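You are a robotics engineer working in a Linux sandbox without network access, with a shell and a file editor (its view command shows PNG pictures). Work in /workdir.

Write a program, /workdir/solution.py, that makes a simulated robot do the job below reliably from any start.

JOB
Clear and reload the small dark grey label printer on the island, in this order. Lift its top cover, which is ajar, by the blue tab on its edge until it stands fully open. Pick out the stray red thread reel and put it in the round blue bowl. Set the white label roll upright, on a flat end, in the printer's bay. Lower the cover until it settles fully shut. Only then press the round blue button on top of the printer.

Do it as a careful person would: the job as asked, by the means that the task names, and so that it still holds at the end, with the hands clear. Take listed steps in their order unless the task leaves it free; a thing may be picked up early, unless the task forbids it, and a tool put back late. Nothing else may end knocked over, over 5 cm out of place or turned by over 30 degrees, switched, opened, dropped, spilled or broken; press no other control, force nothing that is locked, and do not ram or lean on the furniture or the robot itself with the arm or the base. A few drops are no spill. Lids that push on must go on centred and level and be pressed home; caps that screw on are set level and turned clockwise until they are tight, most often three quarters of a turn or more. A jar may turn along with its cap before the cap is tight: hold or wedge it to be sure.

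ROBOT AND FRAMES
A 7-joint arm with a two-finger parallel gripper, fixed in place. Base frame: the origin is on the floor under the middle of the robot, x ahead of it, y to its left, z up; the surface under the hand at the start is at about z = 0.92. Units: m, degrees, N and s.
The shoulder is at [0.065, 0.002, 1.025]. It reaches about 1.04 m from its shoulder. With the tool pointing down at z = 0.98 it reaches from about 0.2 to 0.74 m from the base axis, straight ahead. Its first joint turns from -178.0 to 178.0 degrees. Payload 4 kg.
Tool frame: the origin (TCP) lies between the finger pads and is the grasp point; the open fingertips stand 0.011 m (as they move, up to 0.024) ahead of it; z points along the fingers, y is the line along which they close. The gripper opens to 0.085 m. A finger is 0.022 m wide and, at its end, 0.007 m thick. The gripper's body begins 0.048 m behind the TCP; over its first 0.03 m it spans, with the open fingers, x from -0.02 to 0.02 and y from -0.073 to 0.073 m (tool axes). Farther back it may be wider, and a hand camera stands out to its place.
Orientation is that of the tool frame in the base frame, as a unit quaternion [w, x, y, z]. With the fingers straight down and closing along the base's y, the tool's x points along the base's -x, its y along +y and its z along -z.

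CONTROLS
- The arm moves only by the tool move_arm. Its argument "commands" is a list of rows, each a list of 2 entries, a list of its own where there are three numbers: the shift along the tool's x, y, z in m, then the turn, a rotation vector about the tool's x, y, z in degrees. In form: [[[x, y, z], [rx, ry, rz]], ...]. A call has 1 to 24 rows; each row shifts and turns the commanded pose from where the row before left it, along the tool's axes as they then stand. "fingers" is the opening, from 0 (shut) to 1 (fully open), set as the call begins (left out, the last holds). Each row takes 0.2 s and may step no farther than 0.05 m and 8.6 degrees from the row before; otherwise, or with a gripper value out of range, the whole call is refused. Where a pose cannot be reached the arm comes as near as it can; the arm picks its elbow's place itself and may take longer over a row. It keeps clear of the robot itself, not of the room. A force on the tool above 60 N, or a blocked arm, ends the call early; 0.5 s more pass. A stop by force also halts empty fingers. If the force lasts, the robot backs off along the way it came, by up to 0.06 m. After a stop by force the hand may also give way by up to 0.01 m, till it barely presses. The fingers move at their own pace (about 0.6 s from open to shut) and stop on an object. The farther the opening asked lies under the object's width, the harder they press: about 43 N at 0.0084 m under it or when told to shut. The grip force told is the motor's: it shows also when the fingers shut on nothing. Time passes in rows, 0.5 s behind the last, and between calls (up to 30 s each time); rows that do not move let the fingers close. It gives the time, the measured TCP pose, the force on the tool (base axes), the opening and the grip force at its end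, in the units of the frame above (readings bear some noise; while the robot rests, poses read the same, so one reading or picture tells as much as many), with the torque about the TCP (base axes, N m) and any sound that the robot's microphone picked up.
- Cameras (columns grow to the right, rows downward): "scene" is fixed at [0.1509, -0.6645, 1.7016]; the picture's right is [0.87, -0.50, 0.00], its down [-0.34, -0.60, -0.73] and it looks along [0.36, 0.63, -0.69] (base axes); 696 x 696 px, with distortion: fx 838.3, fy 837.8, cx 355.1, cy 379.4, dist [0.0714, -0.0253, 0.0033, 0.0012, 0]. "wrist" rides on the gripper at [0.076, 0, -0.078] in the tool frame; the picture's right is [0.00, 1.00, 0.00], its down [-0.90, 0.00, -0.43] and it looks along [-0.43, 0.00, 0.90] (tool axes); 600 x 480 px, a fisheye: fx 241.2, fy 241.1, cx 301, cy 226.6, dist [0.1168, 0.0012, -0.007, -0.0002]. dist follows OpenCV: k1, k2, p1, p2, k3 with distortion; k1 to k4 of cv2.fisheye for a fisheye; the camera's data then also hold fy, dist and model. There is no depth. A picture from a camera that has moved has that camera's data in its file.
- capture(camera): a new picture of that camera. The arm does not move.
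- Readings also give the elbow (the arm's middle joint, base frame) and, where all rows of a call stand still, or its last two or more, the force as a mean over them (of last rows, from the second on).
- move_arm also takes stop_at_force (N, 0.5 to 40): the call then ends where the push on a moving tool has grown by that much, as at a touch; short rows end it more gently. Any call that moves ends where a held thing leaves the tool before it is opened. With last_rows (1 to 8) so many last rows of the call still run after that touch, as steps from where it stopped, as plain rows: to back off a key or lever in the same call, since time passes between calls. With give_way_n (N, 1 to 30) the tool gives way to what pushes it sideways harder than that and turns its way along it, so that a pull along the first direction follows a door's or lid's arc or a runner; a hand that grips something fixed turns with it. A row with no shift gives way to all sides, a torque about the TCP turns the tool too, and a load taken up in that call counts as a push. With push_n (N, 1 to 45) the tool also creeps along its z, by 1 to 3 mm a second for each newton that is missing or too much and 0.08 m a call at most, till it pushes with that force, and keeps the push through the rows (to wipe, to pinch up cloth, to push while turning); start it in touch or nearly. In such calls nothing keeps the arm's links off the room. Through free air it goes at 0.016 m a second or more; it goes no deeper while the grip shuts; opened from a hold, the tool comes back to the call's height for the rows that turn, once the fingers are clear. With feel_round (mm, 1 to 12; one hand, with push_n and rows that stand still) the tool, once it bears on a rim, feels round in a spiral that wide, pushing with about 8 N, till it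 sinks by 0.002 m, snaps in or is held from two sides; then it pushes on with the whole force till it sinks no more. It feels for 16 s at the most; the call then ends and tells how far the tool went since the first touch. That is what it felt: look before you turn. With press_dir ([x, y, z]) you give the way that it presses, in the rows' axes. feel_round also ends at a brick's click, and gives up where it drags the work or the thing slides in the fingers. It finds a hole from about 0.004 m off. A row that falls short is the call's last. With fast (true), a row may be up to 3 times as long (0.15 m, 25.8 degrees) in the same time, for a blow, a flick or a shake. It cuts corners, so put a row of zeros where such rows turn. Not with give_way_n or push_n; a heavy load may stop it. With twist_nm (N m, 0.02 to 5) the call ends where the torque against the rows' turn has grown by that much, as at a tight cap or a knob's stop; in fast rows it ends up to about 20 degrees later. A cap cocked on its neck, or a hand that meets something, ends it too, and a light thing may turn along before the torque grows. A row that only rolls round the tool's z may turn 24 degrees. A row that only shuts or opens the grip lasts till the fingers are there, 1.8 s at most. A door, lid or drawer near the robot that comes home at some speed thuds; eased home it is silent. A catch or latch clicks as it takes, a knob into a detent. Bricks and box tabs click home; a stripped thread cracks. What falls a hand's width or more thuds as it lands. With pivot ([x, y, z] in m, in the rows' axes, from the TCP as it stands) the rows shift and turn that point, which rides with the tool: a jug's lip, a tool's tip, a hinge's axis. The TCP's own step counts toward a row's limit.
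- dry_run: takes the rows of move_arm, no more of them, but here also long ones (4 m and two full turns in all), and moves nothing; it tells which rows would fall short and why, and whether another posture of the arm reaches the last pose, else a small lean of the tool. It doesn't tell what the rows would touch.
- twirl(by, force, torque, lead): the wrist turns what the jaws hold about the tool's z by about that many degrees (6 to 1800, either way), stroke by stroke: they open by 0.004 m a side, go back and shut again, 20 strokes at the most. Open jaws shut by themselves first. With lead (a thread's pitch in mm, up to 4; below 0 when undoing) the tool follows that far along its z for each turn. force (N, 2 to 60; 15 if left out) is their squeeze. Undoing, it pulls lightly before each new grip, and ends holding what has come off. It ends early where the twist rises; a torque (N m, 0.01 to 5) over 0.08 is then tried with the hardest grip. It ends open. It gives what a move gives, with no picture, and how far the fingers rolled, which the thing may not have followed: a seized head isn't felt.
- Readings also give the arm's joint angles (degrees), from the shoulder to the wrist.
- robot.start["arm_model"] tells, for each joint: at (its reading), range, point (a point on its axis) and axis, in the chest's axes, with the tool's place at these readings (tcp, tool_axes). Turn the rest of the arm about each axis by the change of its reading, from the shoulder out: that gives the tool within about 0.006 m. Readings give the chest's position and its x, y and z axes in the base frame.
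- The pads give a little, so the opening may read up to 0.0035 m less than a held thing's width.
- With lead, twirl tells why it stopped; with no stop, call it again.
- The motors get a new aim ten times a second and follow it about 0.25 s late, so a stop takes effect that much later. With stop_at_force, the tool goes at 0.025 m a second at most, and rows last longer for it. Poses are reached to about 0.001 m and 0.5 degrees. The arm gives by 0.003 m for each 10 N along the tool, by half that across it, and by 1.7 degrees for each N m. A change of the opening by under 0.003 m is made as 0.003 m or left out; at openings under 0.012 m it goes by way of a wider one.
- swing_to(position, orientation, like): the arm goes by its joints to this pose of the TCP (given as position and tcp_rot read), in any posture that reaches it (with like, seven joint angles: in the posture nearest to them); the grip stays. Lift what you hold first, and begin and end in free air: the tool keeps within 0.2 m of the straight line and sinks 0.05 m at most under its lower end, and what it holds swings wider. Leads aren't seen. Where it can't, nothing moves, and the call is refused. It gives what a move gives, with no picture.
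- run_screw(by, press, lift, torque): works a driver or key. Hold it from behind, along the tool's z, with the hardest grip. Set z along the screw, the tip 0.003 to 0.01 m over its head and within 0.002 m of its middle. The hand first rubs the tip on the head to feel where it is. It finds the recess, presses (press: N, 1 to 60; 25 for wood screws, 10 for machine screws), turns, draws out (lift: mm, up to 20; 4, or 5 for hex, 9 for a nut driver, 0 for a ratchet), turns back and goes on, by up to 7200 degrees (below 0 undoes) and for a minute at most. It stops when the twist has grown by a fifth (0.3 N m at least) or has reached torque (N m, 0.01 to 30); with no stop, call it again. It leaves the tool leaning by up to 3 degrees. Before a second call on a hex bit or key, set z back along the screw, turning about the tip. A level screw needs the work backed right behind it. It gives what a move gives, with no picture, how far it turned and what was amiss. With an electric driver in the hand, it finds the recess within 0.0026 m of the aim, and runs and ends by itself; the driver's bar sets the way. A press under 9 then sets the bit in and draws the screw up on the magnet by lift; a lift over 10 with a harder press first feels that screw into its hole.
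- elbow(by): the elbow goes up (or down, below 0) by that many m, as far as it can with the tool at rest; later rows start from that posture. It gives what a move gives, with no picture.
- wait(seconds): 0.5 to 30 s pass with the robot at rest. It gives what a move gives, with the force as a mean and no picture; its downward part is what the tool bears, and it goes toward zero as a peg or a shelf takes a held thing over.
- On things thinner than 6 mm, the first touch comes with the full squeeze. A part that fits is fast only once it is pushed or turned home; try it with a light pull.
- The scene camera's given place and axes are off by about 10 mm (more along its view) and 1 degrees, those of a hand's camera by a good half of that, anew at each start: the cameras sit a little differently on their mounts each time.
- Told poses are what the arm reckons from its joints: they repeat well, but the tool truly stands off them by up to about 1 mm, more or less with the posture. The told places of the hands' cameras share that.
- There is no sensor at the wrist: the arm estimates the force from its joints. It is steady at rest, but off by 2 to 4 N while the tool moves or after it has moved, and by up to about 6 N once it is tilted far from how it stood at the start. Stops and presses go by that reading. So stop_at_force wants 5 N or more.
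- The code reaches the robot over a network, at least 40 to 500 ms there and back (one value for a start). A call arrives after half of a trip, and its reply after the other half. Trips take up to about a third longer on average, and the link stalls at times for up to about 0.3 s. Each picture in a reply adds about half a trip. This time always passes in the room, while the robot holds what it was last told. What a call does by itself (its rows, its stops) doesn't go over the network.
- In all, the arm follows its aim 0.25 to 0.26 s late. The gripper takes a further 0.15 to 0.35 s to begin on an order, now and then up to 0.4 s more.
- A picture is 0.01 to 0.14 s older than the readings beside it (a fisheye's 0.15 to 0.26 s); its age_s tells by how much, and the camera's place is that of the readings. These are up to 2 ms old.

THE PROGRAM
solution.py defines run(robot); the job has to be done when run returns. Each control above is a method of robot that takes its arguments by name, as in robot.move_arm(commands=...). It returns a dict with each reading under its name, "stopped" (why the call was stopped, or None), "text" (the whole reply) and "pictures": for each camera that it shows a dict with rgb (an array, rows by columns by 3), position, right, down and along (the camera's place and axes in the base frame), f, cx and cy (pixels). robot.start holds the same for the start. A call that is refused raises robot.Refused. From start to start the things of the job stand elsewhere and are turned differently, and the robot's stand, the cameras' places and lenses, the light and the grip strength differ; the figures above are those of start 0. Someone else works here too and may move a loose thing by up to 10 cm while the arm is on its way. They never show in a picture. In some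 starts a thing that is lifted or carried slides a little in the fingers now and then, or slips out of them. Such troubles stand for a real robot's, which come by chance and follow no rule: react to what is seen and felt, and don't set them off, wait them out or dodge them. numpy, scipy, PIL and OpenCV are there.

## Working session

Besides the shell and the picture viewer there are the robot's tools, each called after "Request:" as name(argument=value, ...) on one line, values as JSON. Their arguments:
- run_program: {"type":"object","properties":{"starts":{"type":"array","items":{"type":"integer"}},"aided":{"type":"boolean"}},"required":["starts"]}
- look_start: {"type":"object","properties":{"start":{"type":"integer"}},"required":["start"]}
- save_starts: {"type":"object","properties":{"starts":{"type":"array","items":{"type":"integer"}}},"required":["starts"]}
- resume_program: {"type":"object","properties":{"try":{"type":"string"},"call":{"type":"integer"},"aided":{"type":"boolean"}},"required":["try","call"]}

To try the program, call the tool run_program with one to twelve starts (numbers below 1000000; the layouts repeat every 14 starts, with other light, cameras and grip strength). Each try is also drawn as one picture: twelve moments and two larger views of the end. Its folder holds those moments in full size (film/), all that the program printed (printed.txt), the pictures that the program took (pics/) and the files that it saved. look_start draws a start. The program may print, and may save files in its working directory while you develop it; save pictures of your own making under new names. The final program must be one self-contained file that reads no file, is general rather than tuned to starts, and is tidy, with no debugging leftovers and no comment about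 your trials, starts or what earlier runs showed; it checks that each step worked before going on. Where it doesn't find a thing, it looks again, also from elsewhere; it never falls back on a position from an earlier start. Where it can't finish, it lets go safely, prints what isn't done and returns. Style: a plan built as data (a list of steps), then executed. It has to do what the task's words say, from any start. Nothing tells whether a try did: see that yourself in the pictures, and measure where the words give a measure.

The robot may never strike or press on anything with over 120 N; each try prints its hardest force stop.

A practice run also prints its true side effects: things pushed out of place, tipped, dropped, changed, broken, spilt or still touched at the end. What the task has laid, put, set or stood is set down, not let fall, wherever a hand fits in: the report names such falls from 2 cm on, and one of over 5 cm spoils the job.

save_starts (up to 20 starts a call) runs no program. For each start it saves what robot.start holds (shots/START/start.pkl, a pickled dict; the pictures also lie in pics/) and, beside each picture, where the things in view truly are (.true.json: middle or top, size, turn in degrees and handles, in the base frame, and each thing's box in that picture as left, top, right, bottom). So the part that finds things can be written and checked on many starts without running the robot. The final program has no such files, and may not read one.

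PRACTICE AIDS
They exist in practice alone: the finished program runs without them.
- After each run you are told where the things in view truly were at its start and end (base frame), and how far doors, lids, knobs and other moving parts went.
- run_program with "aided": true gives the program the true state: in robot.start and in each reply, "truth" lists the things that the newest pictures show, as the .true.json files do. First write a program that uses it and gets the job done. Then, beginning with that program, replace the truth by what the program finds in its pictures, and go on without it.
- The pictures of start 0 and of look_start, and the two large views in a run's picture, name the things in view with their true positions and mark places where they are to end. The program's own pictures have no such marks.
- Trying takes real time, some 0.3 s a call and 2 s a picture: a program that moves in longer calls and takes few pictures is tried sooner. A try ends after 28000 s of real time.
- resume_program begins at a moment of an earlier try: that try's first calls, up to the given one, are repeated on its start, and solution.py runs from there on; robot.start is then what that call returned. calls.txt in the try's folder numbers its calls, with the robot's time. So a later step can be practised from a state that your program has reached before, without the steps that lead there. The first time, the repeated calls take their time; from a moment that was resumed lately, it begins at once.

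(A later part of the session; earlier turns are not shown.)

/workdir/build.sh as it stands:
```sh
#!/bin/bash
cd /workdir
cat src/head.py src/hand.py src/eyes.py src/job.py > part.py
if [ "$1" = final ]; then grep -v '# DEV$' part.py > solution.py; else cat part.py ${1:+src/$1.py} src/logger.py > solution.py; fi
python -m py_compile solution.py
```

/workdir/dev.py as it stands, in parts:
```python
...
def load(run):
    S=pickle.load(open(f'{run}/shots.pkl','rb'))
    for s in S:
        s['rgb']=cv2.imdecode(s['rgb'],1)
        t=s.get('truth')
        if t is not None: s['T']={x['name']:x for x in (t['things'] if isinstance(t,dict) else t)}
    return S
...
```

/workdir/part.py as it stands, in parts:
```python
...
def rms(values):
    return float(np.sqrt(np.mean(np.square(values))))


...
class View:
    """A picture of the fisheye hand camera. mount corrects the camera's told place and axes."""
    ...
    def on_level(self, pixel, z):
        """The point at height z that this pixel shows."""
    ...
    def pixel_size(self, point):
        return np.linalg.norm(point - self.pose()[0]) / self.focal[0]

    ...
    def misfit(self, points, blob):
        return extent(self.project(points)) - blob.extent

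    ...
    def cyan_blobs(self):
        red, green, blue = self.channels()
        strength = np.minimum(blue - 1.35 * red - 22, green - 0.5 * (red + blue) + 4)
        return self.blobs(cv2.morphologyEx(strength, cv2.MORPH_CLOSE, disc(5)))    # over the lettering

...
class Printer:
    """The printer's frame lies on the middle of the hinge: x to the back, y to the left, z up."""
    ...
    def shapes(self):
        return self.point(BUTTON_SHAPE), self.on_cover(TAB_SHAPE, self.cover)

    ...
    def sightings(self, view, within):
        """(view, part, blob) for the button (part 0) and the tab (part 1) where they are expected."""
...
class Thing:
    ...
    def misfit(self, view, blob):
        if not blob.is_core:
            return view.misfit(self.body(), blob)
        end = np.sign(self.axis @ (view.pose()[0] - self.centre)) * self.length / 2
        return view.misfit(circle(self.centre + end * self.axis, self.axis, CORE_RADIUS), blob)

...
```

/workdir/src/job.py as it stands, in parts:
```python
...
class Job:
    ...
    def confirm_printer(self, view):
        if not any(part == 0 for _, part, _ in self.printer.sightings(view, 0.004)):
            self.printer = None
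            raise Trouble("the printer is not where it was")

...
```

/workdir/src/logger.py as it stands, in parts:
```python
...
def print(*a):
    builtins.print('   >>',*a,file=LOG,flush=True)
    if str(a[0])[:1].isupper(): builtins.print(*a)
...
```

```bash
cd /workdir && for s in 62 64 65; do echo == $s; grep -n -E '>>|corner_then' runs/011_start$s/log.txt | grep -v costs | sed -E 's/ q \[[^]]*\]//' | cut -c1-210; done
```

```text
== 62
12:   >> fit [0.5994 0.1401 0.9829] -0.07845716077967323 25.04145784890953 8 0.41764060126787034 [-0.0031  0.0066  0.0032 -0.0044  0.0087 -0.0044]
23:   >> cover 108.5
24:#29 corner_then>find_bowl>views>travel>rise>fly 2 t 45.0 [0.5945, 0.0996, 1.1395] F [0.3, 1.5, -1.0] gap 0.0853 0.0 
25:#30 corner_then>find_bowl>views>travel>fly 13 f=1.00 t 48.3 [0.5316, 0.2142, 1.2002] F [1.1, 0.6, -0.9] gap 0.0853 0.0 
26:#32 capture[7] corner_then>find_bowl>views
27:#33 corner_then>find_bowl>views>travel>fly 6 f=1.00 t 52.1 [0.413, 0.0576, 1.2001] F [1.0, 1.5, 0.0] gap 0.0853 0.1 
28:#35 capture[8] corner_then>find_bowl>views
29:#36 corner_then>find_bowl>travel>fly 12 f=1.00 t 57.1 [0.4998, -0.3246, 1.119] F [1.4, 1.0, -0.6] gap 0.0853 0.1 
30:#38 capture[9] corner_then>find_bowl
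31:   >> bowl [ 0.4988 -0.3253  0.976 ]
32:#39 corner_then>find>measure>travel>fly 14 f=1.00 t 62.5 [0.5568, 0.1409, 1.1187] F [1.8, 0.1, -0.4] gap 0.0853 0.1 
33:#41 capture[10] corner_then>find>measure
34:#42 corner_then>find>measure>travel>fly 13 f=1.00 t 67.8 [0.5563, 0.1394, 1.1203] F [1.2, 0.9, -1.0] gap 0.0853 0.0 
35:#44 capture[11] corner_then>find>measure
37:   >> measure reel [0.5559 0.1402 0.9557] [0. 0. 1.] 2 0.0003565404172597177
38:#45 corner_then>travel>fly 14 f=0.00 t 73.4 [0.5567, 0.1114, 1.0593] F [0.8, 1.4, 1.1] gap 0.0 30.1 
39:#46 corner_then>travel>fly 2 t 74.6 [0.5561, 0.1112, 1.026] F [0.6, 0.6, 0.1] gap 0.0 30.0 
40:#47 corner_then>feel_down>move 16 s=8.00 t 78.6 [0.5564, 0.1109, 0.9655] F [1.7, 0.6, 0.6] gap 0.0 29.7 
41:#48 corner_then>move 13 s=8.00 t 82.0 [0.557, 0.1483, 0.9648] F [0.9, -2.0, 1.9] gap 0.0 29.7 
42:#49 corner_then>move 6 t 84.0 [0.5561, 0.149, 1.025] F [0.3, -0.1, -1.3] gap 0.0 29.2 
43:   >> Wanted 0 0.03
44:#50 corner_then>reel_to_bowl>find_bowl>views>travel>rise>fly 2 t 85.1 [0.5565, 0.1488, 1.0597] F [1.4, -0.3, -1.3] gap 0.0 30.1 
45:#51 corner_then>reel_to_bowl>find_bowl>views>travel>fly 14 f=1.00 t 88.8 [0.4986, -0.3257, 1.1202] F [-0.3, 3.1, -1.5] gap 0.0853 0.0 
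46:#53 capture[12] corner_then>reel_to_bowl>find_bowl>views
47:   >> bowl [ 0.4987 -0.3253  0.976 ]
48:#54 corner_then>reel_to_bowl>find>measure>travel>fly 14 f=1.00 t 94.3 [0.5562, 0.1411, 1.1197] F [1.4, -0.6, 0.6] gap 0.0853 0.0 
49:#56 capture[13] corner_then>reel_to_bowl>find>measure
50:#57 corner_then>reel_to_bowl>find>measure>travel>fly 13 f=1.00 t 99.6 [0.5557, 0.1405, 1.1207] F [0.4, 0.3, 0.1] gap 0.0853 0.0 
51:#59 capture[14] corner_then>reel_to_bowl>find>measure
53:   >> measure reel [0.5559 0.1669 0.9557] [0. 0. 1.] 2 0.0005879998158060262
54:   >> grip 0.139 90 [ 0.2079 -0.0003 -0.9781] 0.04 [ 0.003 -0.     0.   ] 0.003754412237567971
55:#60 corner_then>reel_to_bowl>pick>travel>fly 2 f=0.47 t 103.5 [0.5537, 0.1664, 1.0599] F [-0.7, -0.7, -1.4] gap 0.04 0.1 
56:#61 corner_then>reel_to_bowl>pick>travel>fly 2 t 104.7 [0.5546, 0.1674, 1.0251] F [0.9, 0.4, 0.4] gap 0.04 0.0 
57:#63 capture[15] corner_then>reel_to_bowl>pick
58:   >> pick [0.5564 0.1665 0.9519]
59:#64 corner_then>reel_to_bowl>pick>feel_down>move 10 s=8.00 t 109.5 [0.5553, 0.1669, 0.9774] F [2.6, -0.4, 4.4] gap 0.0393 0.1 
60:#65 corner_then>reel_to_bowl>pick>set_gap 3 f=0.19 t 111.1 [0.5536, 0.1671, 0.9748] F [-1.3, -0.5, 1.6] gap 0.0315 36.4 
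61:#66 corner_then>reel_to_bowl>pick>rise>fly 5 t 112.9 [0.5538, 0.1672, 1.06] F [0.1, 0.0, -2.3] gap 0.0307 36.9 
62:#67 corner_then>reel_to_bowl>carry>travel>fly 14 t 116.5 [0.4292, 0.167, 1.0606] F [1.2, 0.6, 1.2] gap 0.0307 36.8 
63:#68 corner_then>reel_to_bowl>carry>travel>fly 24 t 120.7 [0.4308, -0.1795, 1.0603] F [-0.8, 1.9, -0.8] gap 0.0165 0.0 heard: thud | stopped in row 18: the held thing left the tool; the command
64:   >> Trying to put the reel in the bowl: the reel slipped out of the fingers.
68:#72 corner_then>reel_to_bowl>find_bowl>views>travel>fly 5 f=1.00 t 127.8 [0.4994, -0.3246, 1.1194] F [-0.5, 1.3, -0.4] gap 0.0853 0.1 
69:#74 capture[16] corner_then>reel_to_bowl>find_bowl>views
70:   >> bowl [ 0.4992 -0.3252  0.976 ]
71:#75 corner_then>reel_to_bowl>find>measure>travel>fly 5 f=1.00 t 132.2 [0.4319, -0.1796, 1.1197] F [0.8, 0.2, -0.8] gap 0.0853 0.1 
72:#77 capture[17] corner_then>reel_to_bowl>find>measure
73:#78 corner_then>reel_to_bowl>find>measure>travel>fly 13 f=1.00 t 137.4 [0.431, -0.1797, 1.1196] F [0.1, 0.9, -0.1] gap 0.0853 0.1 
74:#80 capture[18] corner_then>reel_to_bowl>find>measure
76:   >> measure reel [ 0.4316 -0.14    0.9377] [0. 0. 1.] 2 0.0004492463765659931
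77:   >> grip 0.0 30 [ 0.  0. -1.] 0.052000000000000005 [0. 0. 0.] inf
78:#81 corner_then>reel_to_bowl>pick>travel>fly 14 f=0.61 t 144.1 [0.4311, -0.1385, 1.0603] F [0.5, 0.6, -0.2] gap 0.0525 0.1 
79:#82 corner_then>reel_to_bowl>pick>travel>fly 2 t 145.3 [0.4317, -0.1402, 1.0129] F [-0.1, 0.6, 1.6] gap 0.0525 0.2 
80:#84 capture[19] corner_then>reel_to_bowl>pick
81:   >> pick [ 0.4312 -0.1394  0.94  ]
82:#85 corner_then>reel_to_bowl>pick>feel_down>move 10 s=8.00 t 149.9 [0.4321, -0.1409, 0.9643] F [1.9, 1.9, 1.7] gap 0.0525 0.1 
83:#86 corner_then>reel_to_bowl>pick>set_gap 3 f=0.19 t 151.7 [0.432, -0.1409, 0.9644] F [1.8, 1.8, 2.0] gap 0.028 36.6 
84:#87 corner_then>reel_to_bowl>pick>rise>fly 5 t 153.7 [0.4315, -0.1404, 1.0606] F [0.5, 1.8, -1.4] gap 0.028 36.9 
85:#88 corner_then>reel_to_bowl>carry>travel>fly 1 t 154.7 [0.4295, -0.1408, 1.0597] F [1.0, 0.8, -1.5] gap 0.028 36.5 
86:#89 corner_then>reel_to_bowl>carry>travel>fly 10 t 157.5 [0.4282, -0.3254, 1.0594] F [-0.3, 1.3, 0.7] gap 0.028 36.6 
87:#90 corner_then>reel_to_bowl>carry>travel>fly 4 t 159.1 [0.4997, -0.3248, 1.0609] F [0.5, 0.5, 0.6] gap 0.028 37.1 
88:#91 corner_then>reel_to_bowl>carry>travel>fly 1 t 160.3 [0.4988, -0.3256, 1.0449] F [1.2, 1.2, 1.4] gap 0.028 36.6 
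89:#93 capture[20] corner_then>reel_to_bowl
90:   >> bowl held [ 0.4984 -0.3248  0.976 ]
91:#94 corner_then>reel_to_bowl>set_down>feel_down>move 22 s=6.00 t 167.3 [0.4989, -0.3253, 0.9702] F [2.5, 1.6, 1.3] gap 0.028 37.0 stopped in row 22: the force on the tool changed by as much 
92:   >> set_down 0.00029999999999996696 [2.5, 1.6, 1.3]
93:#95 corner_then>reel_to_bowl>set_down>let_go>set_gap 3 f=0.45 t 169.1 [0.4989, -0.3254, 0.9702] F [2.5, 1.4, 0.9] gap 0.0385 0.1 
94:#96 corner_then>reel_to_bowl>set_down>let_go>fly 5 t 170.9 [0.4993, -0.3249, 1.0155] F [-0.6, 1.8, -1.4] gap 0.0385 0.1 
98:   >> bowl [ 0.4989 -0.3254  0.976 ]
== 64
12:   >> fit [0.6496 0.0405 0.983 ] -0.2191211710482106 24.574478858634944 8 0.4040543535772104 [ 0.0036  0.0051 -0.0009 -0.0001  0.0103 -0.0008]
23:   >> cover 108.75
24:#29 corner_then>find_bowl>views>travel>rise>fly 2 t 57.8 [0.644, 0.0002, 1.141] F [-0.3, -0.2, 0.0] gap 0.0849 0.0 
25:#30 corner_then>find_bowl>views>travel>fly 11 f=1.00 t 60.7 [0.568, -0.0864, 1.1992] F [1.1, 0.5, -0.5] gap 0.0849 0.1 
26:#32 capture[7] corner_then>find_bowl>views
27:#33 corner_then>find_bowl>travel>fly 10 f=1.00 t 65.2 [0.6015, -0.4187, 1.1196] F [1.3, -1.3, -0.4] gap 0.0852 0.2 
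28:#35 capture[8] corner_then>find_bowl
29:   >> bowl [ 0.5992 -0.4186  0.976 ]
30:#36 corner_then>find>measure>travel>fly 14 f=1.00 t 70.5 [0.6067, 0.0413, 1.1187] F [0.7, -0.3, 2.1] gap 0.0852 0.1 
31:#38 capture[9] corner_then>find>measure
32:#39 corner_then>find>measure>travel>fly 13 f=1.00 t 75.6 [0.6068, 0.0405, 1.1199] F [0.2, 0.7, 0.2] gap 0.0852 0.1 
33:#41 capture[10] corner_then>find>measure
35:   >> measure reel [0.6057 0.0405 0.9569] [0. 0. 1.] 2 0.0004219407721162934
36:#42 corner_then>travel>fly 14 f=0.00 t 81.0 [0.6063, 0.0126, 1.0602] F [0.1, -1.8, -0.6] gap 0.0 17.2 
37:#43 corner_then>travel>fly 2 t 82.1 [0.6068, 0.0114, 1.0248] F [-0.2, -0.6, 2.1] gap 0.0 17.9 
38:#44 corner_then>feel_down>move 15 s=8.00 t 84.9 [0.6069, 0.0117, 0.9957] F [0.2, -1.5, 2.3] gap 0.0 11.8 stopped in row 10: the force on the tool changed by as much 
39:#45 corner_then>feel_down>move 8 s=8.00 t 86.3 [0.6068, 0.0118, 0.9958] F [-0.2, -1.6, 1.5] gap 0.0 12.9 stopped in row 3: the force on the tool changed by as much a
40:#46 corner_then>move 13 s=8.00 t 89.6 [0.6061, 0.0505, 0.9956] F [0.6, 0.3, -0.1] gap 0.0 17.5 
41:#47 corner_then>move 7 t 91.8 [0.6061, 0.05, 1.056] F [-0.4, -0.3, -0.5] gap 0.0 17.7 
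42:#48 corner_then>travel>rise>fly 5 t 93.7 [0.6071, 0.0496, 1.1401] F [1.0, -0.2, 1.0] gap 0.0 18.0 
43:#49 corner_then>travel>fly 1 f=0.00 t 94.7 [0.6305, 0.0705, 1.1399] F [0.8, 0.1, -0.6] gap 0.0 18.0 
44:#50 corner_then>travel>fly 5 t 96.4 [0.6316, 0.0706, 1.0244] F [-0.2, -0.7, 1.6] gap 0.0 17.6 
45:#51 corner_then>feel_down>move 15 s=8.00 t 99.0 [0.6321, 0.0707, 1.0035] F [0.3, -0.5, 1.0] gap 0.0 14.1 stopped in row 9: the force on the tool changed by as much a
46:#52 corner_then>feel_down>move 10 s=8.00 t 100.4 [0.632, 0.0708, 1.0035] F [0.4, 0.2, -0.9] gap 0.0 17.2 stopped in row 3: the force on the tool changed by as much a
47:#53 corner_then>move 8 s=8.00 t 102.7 [0.6097, 0.0706, 1.0036] F [0.2, -1.1, 0.7] gap 0.0 17.6 
48:#54 corner_then>move 7 t 104.8 [0.6094, 0.0701, 1.0641] F [1.0, 0.7, 0.3] gap 0.0 17.5 
49:   >> Wanted -0.022 0.03
50:#55 corner_then>reel_to_bowl>find_bowl>views>travel>fly 15 f=1.00 t 109.4 [0.6009, -0.4175, 1.1205] F [-0.4, -0.2, -1.4] gap 0.0849 0.0 
51:#57 capture[11] corner_then>reel_to_bowl>find_bowl>views
52:   >> bowl [ 0.5994 -0.4185  0.976 ]
53:#58 corner_then>reel_to_bowl>find>measure>travel>fly 14 f=1.00 t 114.6 [0.6043, 0.0411, 1.1202] F [0.6, 0.4, 0.4] gap 0.0849 0.0 
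54:#60 capture[12] corner_then>reel_to_bowl>find>measure
55:#61 corner_then>reel_to_bowl>find>measure>travel>fly 13 f=1.00 t 120.4 [0.605, 0.0391, 1.1196] F [0.3, -0.1, -0.7] gap 0.0849 0.0 
56:#63 capture[13] corner_then>reel_to_bowl>find>measure
58:   >> measure reel [0.6101 0.0107 0.9578] [0. 0. 1.] 2 0.0005229181082644696
59:   >> grip 0.133 90 [ 0.2079 -0.0008 -0.9781] 0.034 [0. 0. 0.] 0.003958171281750557
60:#64 corner_then>reel_to_bowl>pick>travel>fly 2 f=0.40 t 124.2 [0.6053, 0.0101, 1.0608] F [-0.2, 0.2, -1.0] gap 0.0339 0.1 
61:#65 corner_then>reel_to_bowl>pick>travel>fly 2 t 125.3 [0.6051, 0.0107, 1.0248] F [0.4, 0.4, 0.8] gap 0.0339 0.2 
62:#67 capture[14] corner_then>reel_to_bowl>pick
63:   >> pick [0.6104 0.0099 0.952 ]
64:#68 corner_then>reel_to_bowl>pick>feel_down>move 10 s=8.00 t 130.0 [0.6057, 0.0108, 0.9765] F [0.6, -0.6, 1.6] gap 0.0345 0.6 
65:#69 corner_then>reel_to_bowl>pick>set_gap 3 f=0.19 t 131.9 [0.6058, 0.0107, 0.9773] F [0.4, -0.3, 3.3] gap 0.0309 21.8 
66:#70 corner_then>reel_to_bowl>pick>rise>fly 5 t 133.7 [0.6051, 0.0114, 1.0592] F [1.1, -0.5, 0.2] gap 0.0303 21.7 
67:#71 corner_then>reel_to_bowl>carry>travel>fly 11 t 136.7 [0.4791, 0.0109, 1.0604] F [0.4, -1.5, 0.6] gap 0.0303 21.8 
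68:#72 corner_then>reel_to_bowl>carry>travel>fly 22 t 142.1 [0.4791, -0.4212, 1.0601] F [-0.6, -0.4, -0.3] gap 0.0303 22.0 
69:#73 corner_then>reel_to_bowl>carry>travel>fly 6 t 144.3 [0.5961, -0.4209, 1.0598] F [0.9, -0.8, 0.3] gap 0.0303 21.8 
70:#74 corner_then>reel_to_bowl>carry>travel>fly 2 t 145.4 [0.5944, -0.4217, 1.0461] F [0.7, -0.4, -0.5] gap 0.0303 21.4 
71:#76 capture[15] corner_then>reel_to_bowl
72:   >> bowl held [ 0.5985 -0.4185  0.976 ]
73:#77 corner_then>reel_to_bowl>set_down>feel_down>move 22 s=6.00 t 152.1 [0.5947, -0.422, 0.9738] F [0.4, 0.2, 2.0] gap 0.0303 22.4 stopped in row 21: the force on the tool changed by as much 
74:   >> set_down 0.0026999999999999247 [0.4, 0.2, 2.0]
75:#78 corner_then>reel_to_bowl>set_down>let_go>set_gap 3 f=0.45 t 153.9 [0.5947, -0.4221, 0.9738] F [0.8, 0.1, 1.7] gap 0.0381 0.1 
76:#79 corner_then>reel_to_bowl>set_down>let_go>fly 5 t 155.7 [0.5947, -0.4214, 1.0195] F [-0.4, -1.9, 0.8] gap 0.0381 0.0 
80:   >> bowl [ 0.5995 -0.4189  0.976 ]
== 65
12:   >> fit [0.6006 0.1394 0.982 ] 0.06950166856845806 25.138271231166 8 0.3759545889757826 [ 0.0013 -0.005   0.0013  0.0001  0.0079  0.0025]
23:   >> cover 109.5
24:#29 corner_then>find_bowl>views>travel>rise>fly 2 t 48.4 [0.5954, 0.0997, 1.1395] F [0.8, 1.2, -1.7] gap 0.0852 0.0 
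25:#30 corner_then>find_bowl>views>travel>fly 13 f=1.00 t 51.8 [0.5273, 0.2169, 1.1998] F [1.2, 0.3, 0.4] gap 0.0852 0.0 
26:#32 capture[7] corner_then>find_bowl>views
27:#33 corner_then>find_bowl>views>travel>fly 6 f=1.00 t 55.4 [0.41, 0.0596, 1.2016] F [1.0, 1.4, 0.2] gap 0.0852 0.1 
28:#35 capture[8] corner_then>find_bowl>views
29:#36 corner_then>find_bowl>travel>fly 12 f=1.00 t 60.2 [0.513, -0.3389, 1.1179] F [-0.4, 0.6, 0.5] gap 0.0852 0.1 
30:#38 capture[9] corner_then>find_bowl
31:   >> bowl [ 0.5132 -0.3416  0.976 ]
32:#39 corner_then>find>measure>travel>fly 14 f=1.00 t 66.3 [0.5584, 0.1382, 1.1188] F [-0.4, 0.9, 0.0] gap 0.0852 0.1 
33:#41 capture[10] corner_then>find>measure
34:#42 corner_then>find>measure>travel>fly 13 f=1.00 t 72.1 [0.5576, 0.1396, 1.1211] F [-0.3, 2.1, -0.4] gap 0.0852 0.0 
35:#44 capture[11] corner_then>find>measure
37:   >> measure reel [0.5575 0.1392 0.9541] [0. 0. 1.] 2 0.00041844632721704724
38:#45 corner_then>travel>fly 14 f=0.00 t 77.5 [0.5574, 0.1103, 1.0591] F [0.7, -0.4, 0.9] gap 0.0 20.2 
39:#46 corner_then>travel>fly 2 t 78.7 [0.5578, 0.1116, 1.025] F [0.3, 0.1, 0.5] gap 0.0 20.2 
40:#47 corner_then>feel_down>move 15 s=8.00 t 82.5 [0.5576, 0.1096, 0.9649] F [-0.5, 1.6, -0.3] gap 0.0 20.2 
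41:#48 corner_then>move 13 s=8.00 t 85.9 [0.5579, 0.148, 0.9657] F [0.6, -3.0, -0.1] gap 0.0 20.0 
42:#49 corner_then>move 7 t 88.0 [0.5582, 0.1491, 1.0254] F [1.3, 0.1, -1.9] gap 0.0 20.2 
43:   >> Wanted 0 0.03
44:#50 corner_then>reel_to_bowl>find_bowl>views>travel>rise>fly 2 t 89.2 [0.5577, 0.1486, 1.0603] F [0.1, 0.3, -1.8] gap 0.0 20.2 
45:#51 corner_then>reel_to_bowl>find_bowl>views>travel>fly 15 f=1.00 t 93.0 [0.5128, -0.3419, 1.1194] F [0.9, 0.3, -0.7] gap 0.0852 0.1 
46:#53 capture[12] corner_then>reel_to_bowl>find_bowl>views
47:   >> bowl [ 0.5132 -0.342   0.976 ]
48:#54 corner_then>reel_to_bowl>find>measure>travel>fly 14 f=1.00 t 98.3 [0.5596, 0.1404, 1.1187] F [1.1, 0.2, -0.3] gap 0.0852 0.1 
49:#56 capture[13] corner_then>reel_to_bowl>find>measure
50:#57 corner_then>reel_to_bowl>find>measure>travel>fly 13 f=1.00 t 103.3 [0.5574, 0.1381, 1.1195] F [0.7, 0.3, -1.1] gap 0.0852 0.1 
51:#59 capture[14] corner_then>reel_to_bowl>find>measure
53:   >> measure reel [0.5559 0.1527 0.9538] [0. 0. 1.] 2 0.00043061192337018203
54:   >> grip 0.1 30 [ 0.2079  0.0003 -0.9781] 0.048 [ 0.0017 -0.0091  0.    ] 0.004911408609434113
55:#60 corner_then>reel_to_bowl>pick>travel>fly 9 f=0.56 t 108.0 [0.5521, 0.1441, 1.0602] F [1.1, 0.2, -0.2] gap 0.0484 0.0 
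56:#61 corner_then>reel_to_bowl>pick>travel>fly 2 t 109.2 [0.5536, 0.1438, 1.0244] F [0.8, 0.0, 0.5] gap 0.0484 0.0 
57:#63 capture[15] corner_then>reel_to_bowl>pick
58:   >> pick [0.5577 0.1525 0.951 ]
59:#64 corner_then>reel_to_bowl>pick>feel_down>move 11 s=8.00 t 113.9 [0.5525, 0.1445, 0.9744] F [0.3, 0.7, 0.0] gap 0.0484 0.0 
60:#65 corner_then>reel_to_bowl>pick>set_gap 3 f=0.19 t 115.7 [0.5525, 0.1446, 0.9758] F [0.2, 1.8, 1.8] gap 0.0276 25.1 
61:#66 corner_then>reel_to_bowl>pick>rise>fly 5 t 117.5 [0.5515, 0.144, 1.0607] F [1.1, -0.8, -1.1] gap 0.0276 25.2 
62:#67 corner_then>reel_to_bowl>carry>travel>fly 7 t 119.6 [0.4312, 0.1443, 1.0596] F [1.2, 0.5, -0.9] gap 0.0276 24.9 
63:#68 corner_then>reel_to_bowl>carry>travel>fly 24 t 125.9 [0.4327, -0.32, 1.061] F [0.9, 0.3, -2.0] gap 0.0276 24.6 
64:#69 corner_then>reel_to_bowl>carry>travel>fly 1 t 126.9 [0.4326, -0.3401, 1.0608] F [0.2, 1.1, -0.6] gap 0.0276 25.0 
65:#70 corner_then>reel_to_bowl>carry>travel>fly 4 t 129.2 [0.5086, -0.3411, 1.0599] F [1.1, -0.2, -1.6] gap 0.0276 24.7 
66:#71 corner_then>reel_to_bowl>carry>travel>fly 1 t 130.2 [0.5079, -0.3398, 1.0442] F [0.1, -0.4, -1.9] gap 0.0276 25.0 
67:#73 capture[16] corner_then>reel_to_bowl
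68:   >> bowl held [ 0.5124 -0.3416  0.976 ]
69:#74 corner_then>reel_to_bowl>set_down>feel_down>move 22 s=6.00 t 136.9 [0.5081, -0.3395, 0.9694] F [1.5, 2.0, 0.6] gap 0.0276 25.1 stopped in row 22: the force on the tool changed by as much 
70:   >> set_down 0.00019999999999997797 [1.5, 2.0, 0.6]
71:#75 corner_then>reel_to_bowl>set_down>let_go>set_gap 3 f=0.45 t 139.1 [0.5081, -0.3395, 0.9694] F [1.5, 1.7, 0.2] gap 0.0384 0.1 
72:#76 corner_then>reel_to_bowl>set_down>let_go>fly 5 t 140.8 [0.5084, -0.3397, 1.0147] F [1.5, -0.1, -0.6] gap 0.0384 0.1 
76:   >> bowl [ 0.5133 -0.3419  0.976 ]
```

```bash
cd /workdir && cat dev.py | head -40; cat t_v.py; ls runs/011_start62
```

```text
import pickle, cv2, numpy as np, glob
np.set_printoptions(precision=4, suppress=True, linewidth=200)
def load(run):
    S=pickle.load(open(f'{run}/shots.pkl','rb'))
    for s in S:
        s['rgb']=cv2.imdecode(s['rgb'],1)
        t=s.get('truth')
        if t is not None: s['T']={x['name']:x for x in (t['things'] if isinstance(t,dict) else t)}
    return S
def tiles(ims,cols,out='my/s.png',labels=None):
    ims=[np.ascontiguousarray(i if i.ndim==3 else np.dstack([i]*3)) for i in ims]
    h=max(i.shape[0] for i in ims); w=max(i.shape[1] for i in ims)
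    W=np.zeros((h*((len(ims)+cols-1)//cols),w*cols,3),np.uint8)
    for k,i in enumerate(ims):
        if labels: i=i.copy(); cv2.putText(i,str(labels[k]),(3,14),0,0.45,(255,0,255),1,cv2.LINE_AA)
        W[k//cols*h:k//cols*h+i.shape[0],k%cols*w:k%cols*w+i.shape[1]]=i
    cv2.imwrite(out,W[...,::-1])
from dev import *
import sys
S=load(sys.argv[1]); ks=[int(k) for k in sys.argv[2].split(',')]
tiles([S[k]['rgb'][40:400,60:540] for k in ks],3,labels=[f"{k} {S[k]['tag'][-30:]}" for k in ks])
calls.txt
film
film.png
log.txt
pics
printed.txt
shots.pkl
solution.py
```

```bash
cd /workdir && cat > t_mv.py <<'E'
from dev import *
import sys,re
from part import *
for run in sys.argv[1:]:
    S=load(run); L=open(run+'/log.txt').read()
    f=[l for l in L.splitlines() if l.startswith('   >> fit')][0]
    n=[float(x) for x in re.findall(r'-?\d+\.?\d*(?:e-?\d+)?',f)]
    pr=Printer(n[:3],n[3],109.); mount=np.array(n[7:13])
    print(run,pr.hinge,pr.yaw)
    for k,s in enumerate(S):
        if k<6: continue
        v=View(s,mount); si=pr.sightings(v,0.02)
        out=[]
        for _,part,b in si:
            sh=pr.shapes()[part]; c=sh.mean(0)
            out.append((part,np.round((v.on_level(b.middle,c[2])-c)[:2]*1000,1)))
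        print(k,s['tag'][-30:],out)
E
python t_mv.py runs/011_start62 runs/011_start65
```

```text
runs/011_start62 [0.5994 0.1401 0.9829] -0.07845716077967323
6 cover_is_open>cover_angle [(0, array([0.6, 0.2])), (1, array([-0.9,  1.4]))]
7 corner_then>find_bowl>views [(0, array([0.2, 0.6])), (1, array([-1.9,  4.7]))]
8 corner_then>find_bowl>views [(0, array([-0.1, -0.1]))]
9 corner_then>find_bowl []
10 corner_then>find>measure [(0, array([ 0.1, -0.1])), (1, array([29.6, -0. ]))]
11 corner_then>find>measure [(0, array([0.3, 0.3])), (1, array([-0.9,  1.5]))]
12 n>reel_to_bowl>find_bowl>views []
13 then>reel_to_bowl>find>measure [(0, array([0.7, 3.5])), (1, array([30.7,  4.3]))]
14 then>reel_to_bowl>find>measure [(0, array([0.9, 3.7])), (1, array([0.2, 8.8]))]
15 corner_then>reel_to_bowl>pick [(1, array([ -1.3, -10. ]))]
16 n>reel_to_bowl>find_bowl>views []
17 then>reel_to_bowl>find>measure [(0, array([-0.7,  3.1]))]
18 then>reel_to_bowl>find>measure []
19 corner_then>reel_to_bowl>pick []
20 corner_then>reel_to_bowl []
21 reel_in_bowl>find_bowl>views []
22 reel_in_bowl []
runs/011_start65 [0.6006 0.1394 0.982 ] 0.06950166856845806
6 cover_is_open>cover_angle [(0, array([ 1.1, -0.3])), (1, array([0.5, 0.8]))]
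7 corner_then>find_bowl>views [(0, array([0.8, 0. ]))]
8 corner_then>find_bowl>views [(0, array([-4. ,  0.2]))]
9 corner_then>find_bowl []
10 corner_then>find>measure [(0, array([ 0.3, -0.4])), (1, array([28.1,  0.6]))]
11 corner_then>find>measure [(0, array([ 1.1, -0.2])), (1, array([0.4, 1.2]))]
12 n>reel_to_bowl>find_bowl>views []
13 then>reel_to_bowl>find>measure [(0, array([1.4, 3.4])), (1, array([29. ,  6.2]))]
14 then>reel_to_bowl>find>measure [(0, array([1.7, 3.9])), (1, array([ 1.4, 10.2]))]
15 corner_then>reel_to_bowl>pick [(0, array([1.3, 3.7]))]
16 corner_then>reel_to_bowl []
17 reel_in_bowl>find_bowl>views []
18 reel_in_bowl []
```

```bash
cd /workdir && cat > t_cf.py <<'E'
from dev import *
import sys,re
from part import *
for run in sorted(glob.glob('runs/00[89]_*')+glob.glob('runs/010_*')):
    try: S=load(run)
    except Exception as e: continue
    L=open(run+'/log.txt').read()
    f=[l for l in L.splitlines() if l.startswith('   >> fit')]
    if not f: continue
    n=[float(x) for x in re.findall(r'-?\d+\.?\d*(?:e-?\d+)?',f[0])]
    pr=Printer(n[:3],n[3],109.); mount=np.array(n[7:13]); out=[]
    for k,s in enumerate(S):
        if not (s['tag'].endswith(('swing_cover','cover_angle','roll_to_bay','button_was_pressed'))): continue
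        v=View(s,mount); sh=pr.shapes()[0]
        e=min([rms(v.misfit(sh,b))*v.pixel_size(sh[0]) for b in v.cyan_blobs()] or [9])
        out.append(round(e*1000,1))
    print(run[5:],out)
E
python t_cf.py
```

```text
008_start60 [np.float64(0.3), np.float64(0.6)]
008_start61 [np.float64(0.4), np.float64(0.5), np.float64(0.7), np.float64(0.5), np.float64(1.6), np.float64(0.4), np.float64(0.3), np.float64(0.7)]
008_start62 [np.float64(0.3), np.float64(0.5), np.float64(0.4), np.float64(0.7), np.float64(1.4), np.float64(0.2), np.float64(0.5), np.float64(0.3)]
008_start63 [np.float64(0.2), np.float64(0.8), np.float64(0.6), np.float64(0.8), np.float64(0.8), np.float64(0.7), np.float64(0.8), np.float64(0.6)]
008_start64 [np.float64(0.8), np.float64(0.6), np.float64(0.5), np.float64(0.3), np.float64(0.8), np.float64(0.6), np.float64(0.3), np.float64(0.6), np.float64(1.1), np.float64(0.4), np.float64(0.5), np.float64(0.3)]
008_start65 [np.float64(0.3), np.float64(0.3), np.float64(0.4), np.float64(0.3), np.float64(0.8), np.float64(0.4), np.float64(0.4), np.float64(0.3)]
008_start66 [np.float64(0.5), np.float64(0.2), np.float64(0.3), np.float64(0.2), np.float64(0.8), np.float64(0.4), np.float64(0.5), np.float64(0.2)]
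008_start67 [np.float64(0.3), np.float64(0.3), np.float64(0.2), np.float64(0.5), np.float64(0.7), np.float64(0.5), np.float64(0.5), np.float64(0.3)]
008_start68 [np.float64(0.2), np.float64(0.3), np.float64(0.2), np.float64(0.3), np.float64(0.9), np.float64(0.4), np.float64(0.3), np.float64(0.1)]
008_start69 [np.float64(0.6), np.float64(0.8)]
008_start70 [np.float64(0.3), np.float64(0.2), np.float64(0.3), np.float64(0.3), np.float64(0.5), np.float64(0.2), np.float64(0.4), np.float64(0.3)]
008_start71 [np.float64(0.4), np.float64(0.5), np.float64(0.3), np.float64(0.4), np.float64(0.9), np.float64(0.3), np.float64(0.3), np.float64(0.2)]
009_start60 [np.float64(0.2), np.float64(0.3)]
009_start69 [np.float64(0.4), np.float64(0.4), np.float64(0.3), np.float64(0.4), np.float64(1.0), np.float64(0.4), np.float64(0.3), np.float64(0.2)]
010_start60 [np.float64(0.3), np.float64(0.3)]
010_start61 [np.float64(0.3), np.float64(0.5), np.float64(0.3), np.float64(0.5), np.float64(1.4), np.float64(0.2), np.float64(0.4), np.float64(0.4)]
010_start62 [np.float64(0.2), np.float64(0.4), np.float64(0.2), np.float64(0.4), np.float64(1.3), np.float64(0.3), np.float64(0.3), np.float64(0.2)]
```

```bash
cd /workdir && sed -i 's/self.printer.sightings(view, 0.004))/self.printer.sightings(view, 0.0025))/' src/job.py && ./build.sh lay && grep -c 0.0025 solution.py
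```

```text
2
```

Request:
run_program(starts=[61,62,63,66])

```text
start 61: the program ran to its end; ended at 355 s after 199 calls; force stops 0; side effects: none; picture: runs/012_start61/film.png
truly, at the start (base frame, m): printer lid middle [0.612, 0.14, 1.001], turned to 25.0 degrees (shut 0.0, open 110.0); red thread reel middle [0.607, 0.14, 0.952], turned 0.0 degrees; dessert coupe middle [0.6, -0.32, 0.948], turned 0.0 degrees; label roll middle [0.481, -0.348, 0.94], turned 176.0 degrees; printer roll bay top [0.607, 0.14, 0.932], turned -90.0 degrees; print button middle [0.544, 0.11, 0.984], slid to -0.0 (shut 0.0, open 0.003); module cover middle [0.604, -0.205, 0.972], turned to -0.0 degrees (shut 0.0, open 120.0); ejector knob middle [0.6, -0.006, 0.978], turned to 0.0 degrees (shut 0.0, open 360.0); right module screw middle [0.63, -0.172, 0.977], turned to -0.0 degrees (shut 0.0, open 1080.0); ice maker module middle [0.6, -0.12, 0.945], turned 90.0 degrees; left module screw middle [0.63, -0.238, 0.977], turned to -0.0 degrees (shut 0.0, open 1080.0); spare flare nut middle [0.361, -0.435, 0.932], turned 1.0 degrees; spare flare nut middle [0.329, -0.435, 0.932], turned -14.0 degrees; spare flare nut middle [0.392, -0.435, 0.932], turned -10.0 degrees; label printer middle [0.54, 0.14, 0.95], turned -90.0 degrees; spare flare nut middle [0.361, -0.466, 0.932], turned -8.0 degrees
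truly, at the end (base frame, m): printer lid middle [0.609, 0.14, 0.983], turned to -0.0 degrees (shut 0.0, open 110.0); red thread reel middle [0.6, -0.319, 0.946], turned -45.0 degrees; dessert coupe middle [0.6, -0.32, 0.948], turned 0.0 degrees; print button middle [0.544, 0.11, 0.984], slid to -0.0 (shut 0.0, open 0.003); label printer middle [0.54, 0.14, 0.95], turned -90.0 degrees; ejector knob middle [0.6, -0.006, 0.978], turned to 0.0 degrees (shut 0.0, open 360.0); label printer cord middle [0.711, 0.235, 0.928]; label printer plug middle [0.778, 0.27, 0.99], turned -90.0 degrees; new water filter middle [0.82, 0.14, 1.005], turned 0.0 degrees; new water filter middle [0.82, 0.07, 1.005], turned 0.0 degrees; battery charger middle [0.6, 0.37, 0.94], turned -90.0 degrees; new water filter middle [0.82, 0.0, 1.005], turned 0.0 degrees; battery charger plug middle [0.778, 0.375, 0.99], turned -90.0 degrees; steel polish cap middle [0.82, -0.1, 1.142], turned -90.0 degrees; ice maker module middle [0.6, -0.12, 0.945], turned 90.0 degrees; battery charger cord middle [0.727, 0.379, 0.93]
truly, parts that move: printer lid turns from 0 (shut) to 110 (open) degrees: 25 at the start, -0 to 110 on the way, -0 at the end; print button slides from 0 (shut) to 3 (open) mm: -0 at the start, -0 to 1.7 on the way, -0 at the end; module cover turns from 0 (shut) to 120 (open) degrees: -0 at the start, -0 to -0 on the way, -0 at the end; ejector knob turns from 0 (shut) to 360 (open) degrees: 0 at the start, 0 to 0 on the way, 0 at the end; right module screw turns from 0 (shut) to 1080 (open) degrees: -0 at the start, -0 to -0 on the way, -0 at the end; left module screw turns from 0 (shut) to 1080 (open) degrees: -0 at the start, -0 to -0 on the way, -0 at the end
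Laid [ 0.3789 -0.0413  0.942 ] [0.0813 0.9967 0.    ]

start 62: the program ran to its end; ended at 384 s after 209 calls; force stops 0; side effects: none; picture: runs/012_start62/film.png
truly, at the start (base frame, m): printer lid middle [0.562, 0.14, 1.001], turned to 25.0 degrees (shut 0.0, open 110.0); red thread reel middle [0.557, 0.14, 0.952], turned 0.0 degrees; dessert coupe middle [0.499, -0.326, 0.948], turned 90.0 degrees; label roll middle [0.25, -0.097, 0.94], turned 75.0 degrees; printer roll bay top [0.557, 0.14, 0.932], turned -90.0 degrees; print button middle [0.494, 0.11, 0.984], slid to -0.0 (shut 0.0, open 0.003); label printer middle [0.49, 0.14, 0.95], turned -90.0 degrees; ejector knob middle [0.55, -0.006, 0.978], turned to 0.0 degrees (shut 0.0, open 360.0); battery charger middle [0.55, 0.37, 0.94], turned -90.0 degrees; label printer cord middle [0.661, 0.235, 0.928]; label printer plug middle [0.728, 0.27, 0.99], turned -90.0 degrees; new water filter middle [0.77, 0.14, 1.005], turned 0.0 degrees; ice maker module middle [0.55, -0.12, 0.945], turned 90.0 degrees; new water filter middle [0.77, 0.07, 1.005], turned 0.0 degrees; right module screw middle [0.58, -0.172, 0.977], turned to -0.0 degrees (shut 0.0, open 1080.0)
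truly, at the end (base frame, m): printer lid middle [0.558, 0.14, 0.983], turned to -0.0 degrees (shut 0.0, open 110.0); red thread reel middle [0.499, -0.328, 0.946], turned -60.0 degrees; dessert coupe middle [0.499, -0.326, 0.948], turned 90.0 degrees; print button middle [0.494, 0.11, 0.984], slid to -0.0 (shut 0.0, open 0.003); label printer middle [0.49, 0.14, 0.95], turned -90.0 degrees; ejector knob middle [0.55, -0.006, 0.978], turned to 0.0 degrees (shut 0.0, open 360.0); label printer cord middle [0.661, 0.235, 0.928]; label printer plug middle [0.728, 0.27, 0.99], turned -90.0 degrees; new water filter middle [0.77, 0.14, 1.005], turned 0.0 degrees; new water filter middle [0.77, 0.07, 1.005], turned 0.0 degrees; battery charger middle [0.55, 0.37, 0.94], turned -90.0 degrees; new water filter middle [0.77, 0.0, 1.005], turned 0.0 degrees; battery charger plug middle [0.728, 0.375, 0.99], turned -90.0 degrees; steel polish cap middle [0.77, -0.1, 1.142], turned -90.0 degrees; ice maker module middle [0.55, -0.12, 0.945], turned 90.0 degrees; battery charger cord middle [0.677, 0.379, 0.93]
truly, parts that move: printer lid turns from 0 (shut) to 110 (open) degrees: 25 at the start, -0 to 109.7 on the way, -0 at the end; print button slides from 0 (shut) to 3 (open) mm: -0 at the start, -0 to 2.2 on the way, -0 at the end; ejector knob turns from 0 (shut) to 360 (open) degrees: 0 at the start, 0 to 0 on the way, 0 at the end; right module screw turns from 0 (shut) to 1080 (open) degrees: -0 at the start, -0 to -0 on the way, -0 at the end; module cover turns from 0 (shut) to 120 (open) degrees: -0 at the start, -0 to -0 on the way, -0 at the end; left module screw turns from 0 (shut) to 1080 (open) degrees: -0 at the start, -0 to -0 on the way, -0 at the end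; top island storage drawer slides from 0 (shut) to 455 (open) mm: 0 at the start, 0 to 0 on the way, 0 at the end
Laid [0.3046 0.0293 0.942 ] [-0.2262  0.9741  0.    ]
Trying to stand the roll in the bay: the roll slipped out of the fingers.

start 63: the program ran to its end; ended at 467 s after 220 calls; force stops 0; side effects: none; picture: runs/012_start63/film.png
truly, at the start (base frame, m): printer lid middle [0.562, 0.09, 1.001], turned to 25.0 degrees (shut 0.0, open 110.0); red thread reel middle [0.557, 0.09, 0.952], turned 0.0 degrees; dessert coupe middle [0.399, -0.334, 0.948], turned -1.0 degrees; label roll middle [0.236, -0.125, 0.94], turned 152.0 degrees; printer roll bay top [0.557, 0.09, 0.932], turned -90.0 degrees; print button middle [0.494, 0.06, 0.984], slid to -0.0 (shut 0.0, open 0.003); label printer middle [0.49, 0.09, 0.95], turned -90.0 degrees; ejector knob middle [0.55, -0.056, 0.978], turned to 0.0 degrees (shut 0.0, open 360.0); battery charger middle [0.55, 0.32, 0.94], turned -90.0 degrees; spare battery middle [0.465, 0.45, 0.941], turned 0.0 degrees; label printer cord middle [0.661, 0.185, 0.928]; label printer plug middle [0.728, 0.22, 0.99], turned -90.0 degrees; top island storage drawer middle [0.391, 0.138, 0.735], slid to 0.0 (shut 0.0, open 0.455)
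truly, at the end (base frame, m): printer lid middle [0.614, 0.09, 1.022], turned to 108.8 degrees (shut 0.0, open 110.0); red thread reel middle [0.546, 0.06, 0.952], turned -1.0 degrees; dessert coupe middle [0.399, -0.334, 0.948], turned -1.0 degrees; label roll middle [0.236, -0.125, 0.94], turned 152.0 degrees; printer roll bay top [0.557, 0.09, 0.932], turned -90.0 degrees; print button middle [0.494, 0.06, 0.984], slid to -0.0 (shut 0.0, open 0.003); label printer middle [0.49, 0.09, 0.95], turned -90.0 degrees; ejector knob middle [0.55, -0.056, 0.978], turned to 0.0 degrees (shut 0.0, open 360.0); new water filter middle [0.77, 0.09, 1.005], turned 0.0 degrees; new water filter middle [0.77, 0.02, 1.005], turned 0.0 degrees; label printer plug middle [0.728, 0.22, 0.99], turned -90.0 degrees; label printer cord middle [0.661, 0.185, 0.928]; new water filter middle [0.77, -0.05, 1.005], turned 0.0 degrees; steel polish cap middle [0.77, -0.15, 1.142], turned -90.0 degrees; battery charger middle [0.55, 0.32, 0.94], turned -90.0 degrees; battery charger plug middle [0.728, 0.325, 0.99], turned -90.0 degrees
truly, parts that move: printer lid turns from 0 (shut) to 110 (open) degrees: 25 at the start, 25 to 110 on the way, 108.8 at the end; print button slides from 0 (shut) to 3 (open) mm: -0 at the start, -0 to -0 on the way, -0 at the end; ejector knob turns from 0 (shut) to 360 (open) degrees: 0 at the start, 0 to 0 on the way, 0 at the end; top island storage drawer slides from 0 (shut) to 455 (open) mm: 0 at the start, 0 to 0 on the way, 0 at the end; right module screw turns from 0 (shut) to 1080 (open) degrees: -0 at the start, -0 to -0 on the way, -0 at the end; module cover turns from 0 (shut) to 120 (open) degrees: -0 at the start, -0 to -0 on the way,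 -0 at the end; left module screw turns from 0 (shut) to 1080 (open) degrees: -0 at the start, -0 to -0 on the way, -0 at the end
Trying to put the reel in the bowl: the reel doesn't show where it was.
Trying to put the reel in the bowl: the reel had to be drawn away from the bay's wall first.
Trying to put the reel in the bowl: the reel had to be drawn away from the bay's wall first.
Trying to put the reel in the bowl: the fingers met something on the way down to the reel.
Trying to put the reel in the bowl: the reel had to be drawn away from the bay's wall first.
Trying to put the reel in the bowl: the reel had to be drawn away from the bay's wall first.
Trying to put the reel in the bowl: the fingers met something on the way down to the reel.
Trying to put the reel in the bowl: the reel had to be drawn away from the bay's wall first.
Trying to put the reel in the bowl: the reel had to be drawn away from the bay's wall first.
Trying to put the reel in the bowl: the fingers met something on the way down to the reel.
Trying to put the reel in the bowl: the reel had to be drawn away from the bay's wall first.
Trying to put the reel in the bowl: the reel had to be drawn away from the bay's wall first.
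Not done: put the reel in the bowl; stand the roll in the bay; lower the cover until it is shut; press the button.

start 66: the program ran to its end; ended at 413 s after 251 calls; force stops 0; side effects: none; picture: runs/012_start66/film.png
truly, at the start (base frame, m): printer lid middle [0.612, 0.14, 1.001], turned to 25.0 degrees (shut 0.0, open 110.0); red thread reel middle [0.607, 0.14, 0.952], turned 0.0 degrees; dessert coupe middle [0.6, -0.32, 0.948], turned 0.0 degrees; label roll middle [0.256, -0.274, 0.94], turned -179.0 degrees; print button middle [0.544, 0.11, 0.984], slid to -0.0 (shut 0.0, open 0.003); label printer middle [0.54, 0.14, 0.95], turned -90.0 degrees; ejector knob middle [0.6, -0.006, 0.978], turned to 0.0 degrees (shut 0.0, open 360.0); battery charger middle [0.6, 0.37, 0.94], turned -90.0 degrees; ice maker module middle [0.6, -0.12, 0.945], turned 90.0 degrees
truly, at the end (base frame, m): printer lid middle [0.608, 0.14, 0.983], turned to -0.0 degrees (shut 0.0, open 110.0); red thread reel middle [0.599, -0.318, 0.946], turned -38.0 degrees; dessert coupe middle [0.6, -0.32, 0.948], turned 0.0 degrees; print button middle [0.544, 0.11, 0.984], slid to -0.0 (shut 0.0, open 0.003); label printer middle [0.54, 0.14, 0.95], turned -90.0 degrees; ejector knob middle [0.6, -0.006, 0.978], turned to 0.0 degrees (shut 0.0, open 360.0); label printer cord middle [0.711, 0.235, 0.928]; label printer plug middle [0.778, 0.27, 0.99], turned -90.0 degrees; new water filter middle [0.82, 0.14, 1.005], turned 0.0 degrees; new water filter middle [0.82, 0.07, 1.005], turned 0.0 degrees; battery charger middle [0.6, 0.37, 0.94], turned -90.0 degrees; new water filter middle [0.82, 0.0, 1.005], turned 0.0 degrees; battery charger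 plug middle [0.778, 0.375, 0.99], turned -90.0 degrees; steel polish cap middle [0.82, -0.1, 1.142], turned -90.0 degrees; ice maker module middle [0.6, -0.12, 0.945], turned 90.0 degrees; battery charger cord middle [0.727, 0.379, 0.93]
truly, parts that move: printer lid turns from 0 (shut) to 110 (open) degrees: 25 at the start, -0 to 110 on the way, -0 at the end; print button slides from 0 (shut) to 3 (open) mm: -0 at the start, -0 to 2.3 on the way, -0 at the end; ejector knob turns from 0 (shut) to 360 (open) degrees: 0 at the start, 0 to 0 on the way, 0 at the end; right module screw turns from 0 (shut) to 1080 (open) degrees: -0 at the start, -0 to -0 on the way, -0 at the end; module cover turns from 0 (shut) to 120 (open) degrees: -0 at the start, -0 to -0 on the way, -0 at the end; left module screw turns from 0 (shut) to 1080 (open) degrees: -0 at the start, -0 to -0 on the way, -0 at the end; top island storage drawer slides from 0 (shut) to 455 (open) mm: 0 at the start, 0 to 0 on the way, 0 at the end
Laid [ 0.3501 -0.1028  0.942 ] [0.2941 0.9558 0.    ]
Trying to stand the roll in the bay: the roll doesn't show where it was.
Trying to stand the roll in the bay: the roll slipped out of the fingers.
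```

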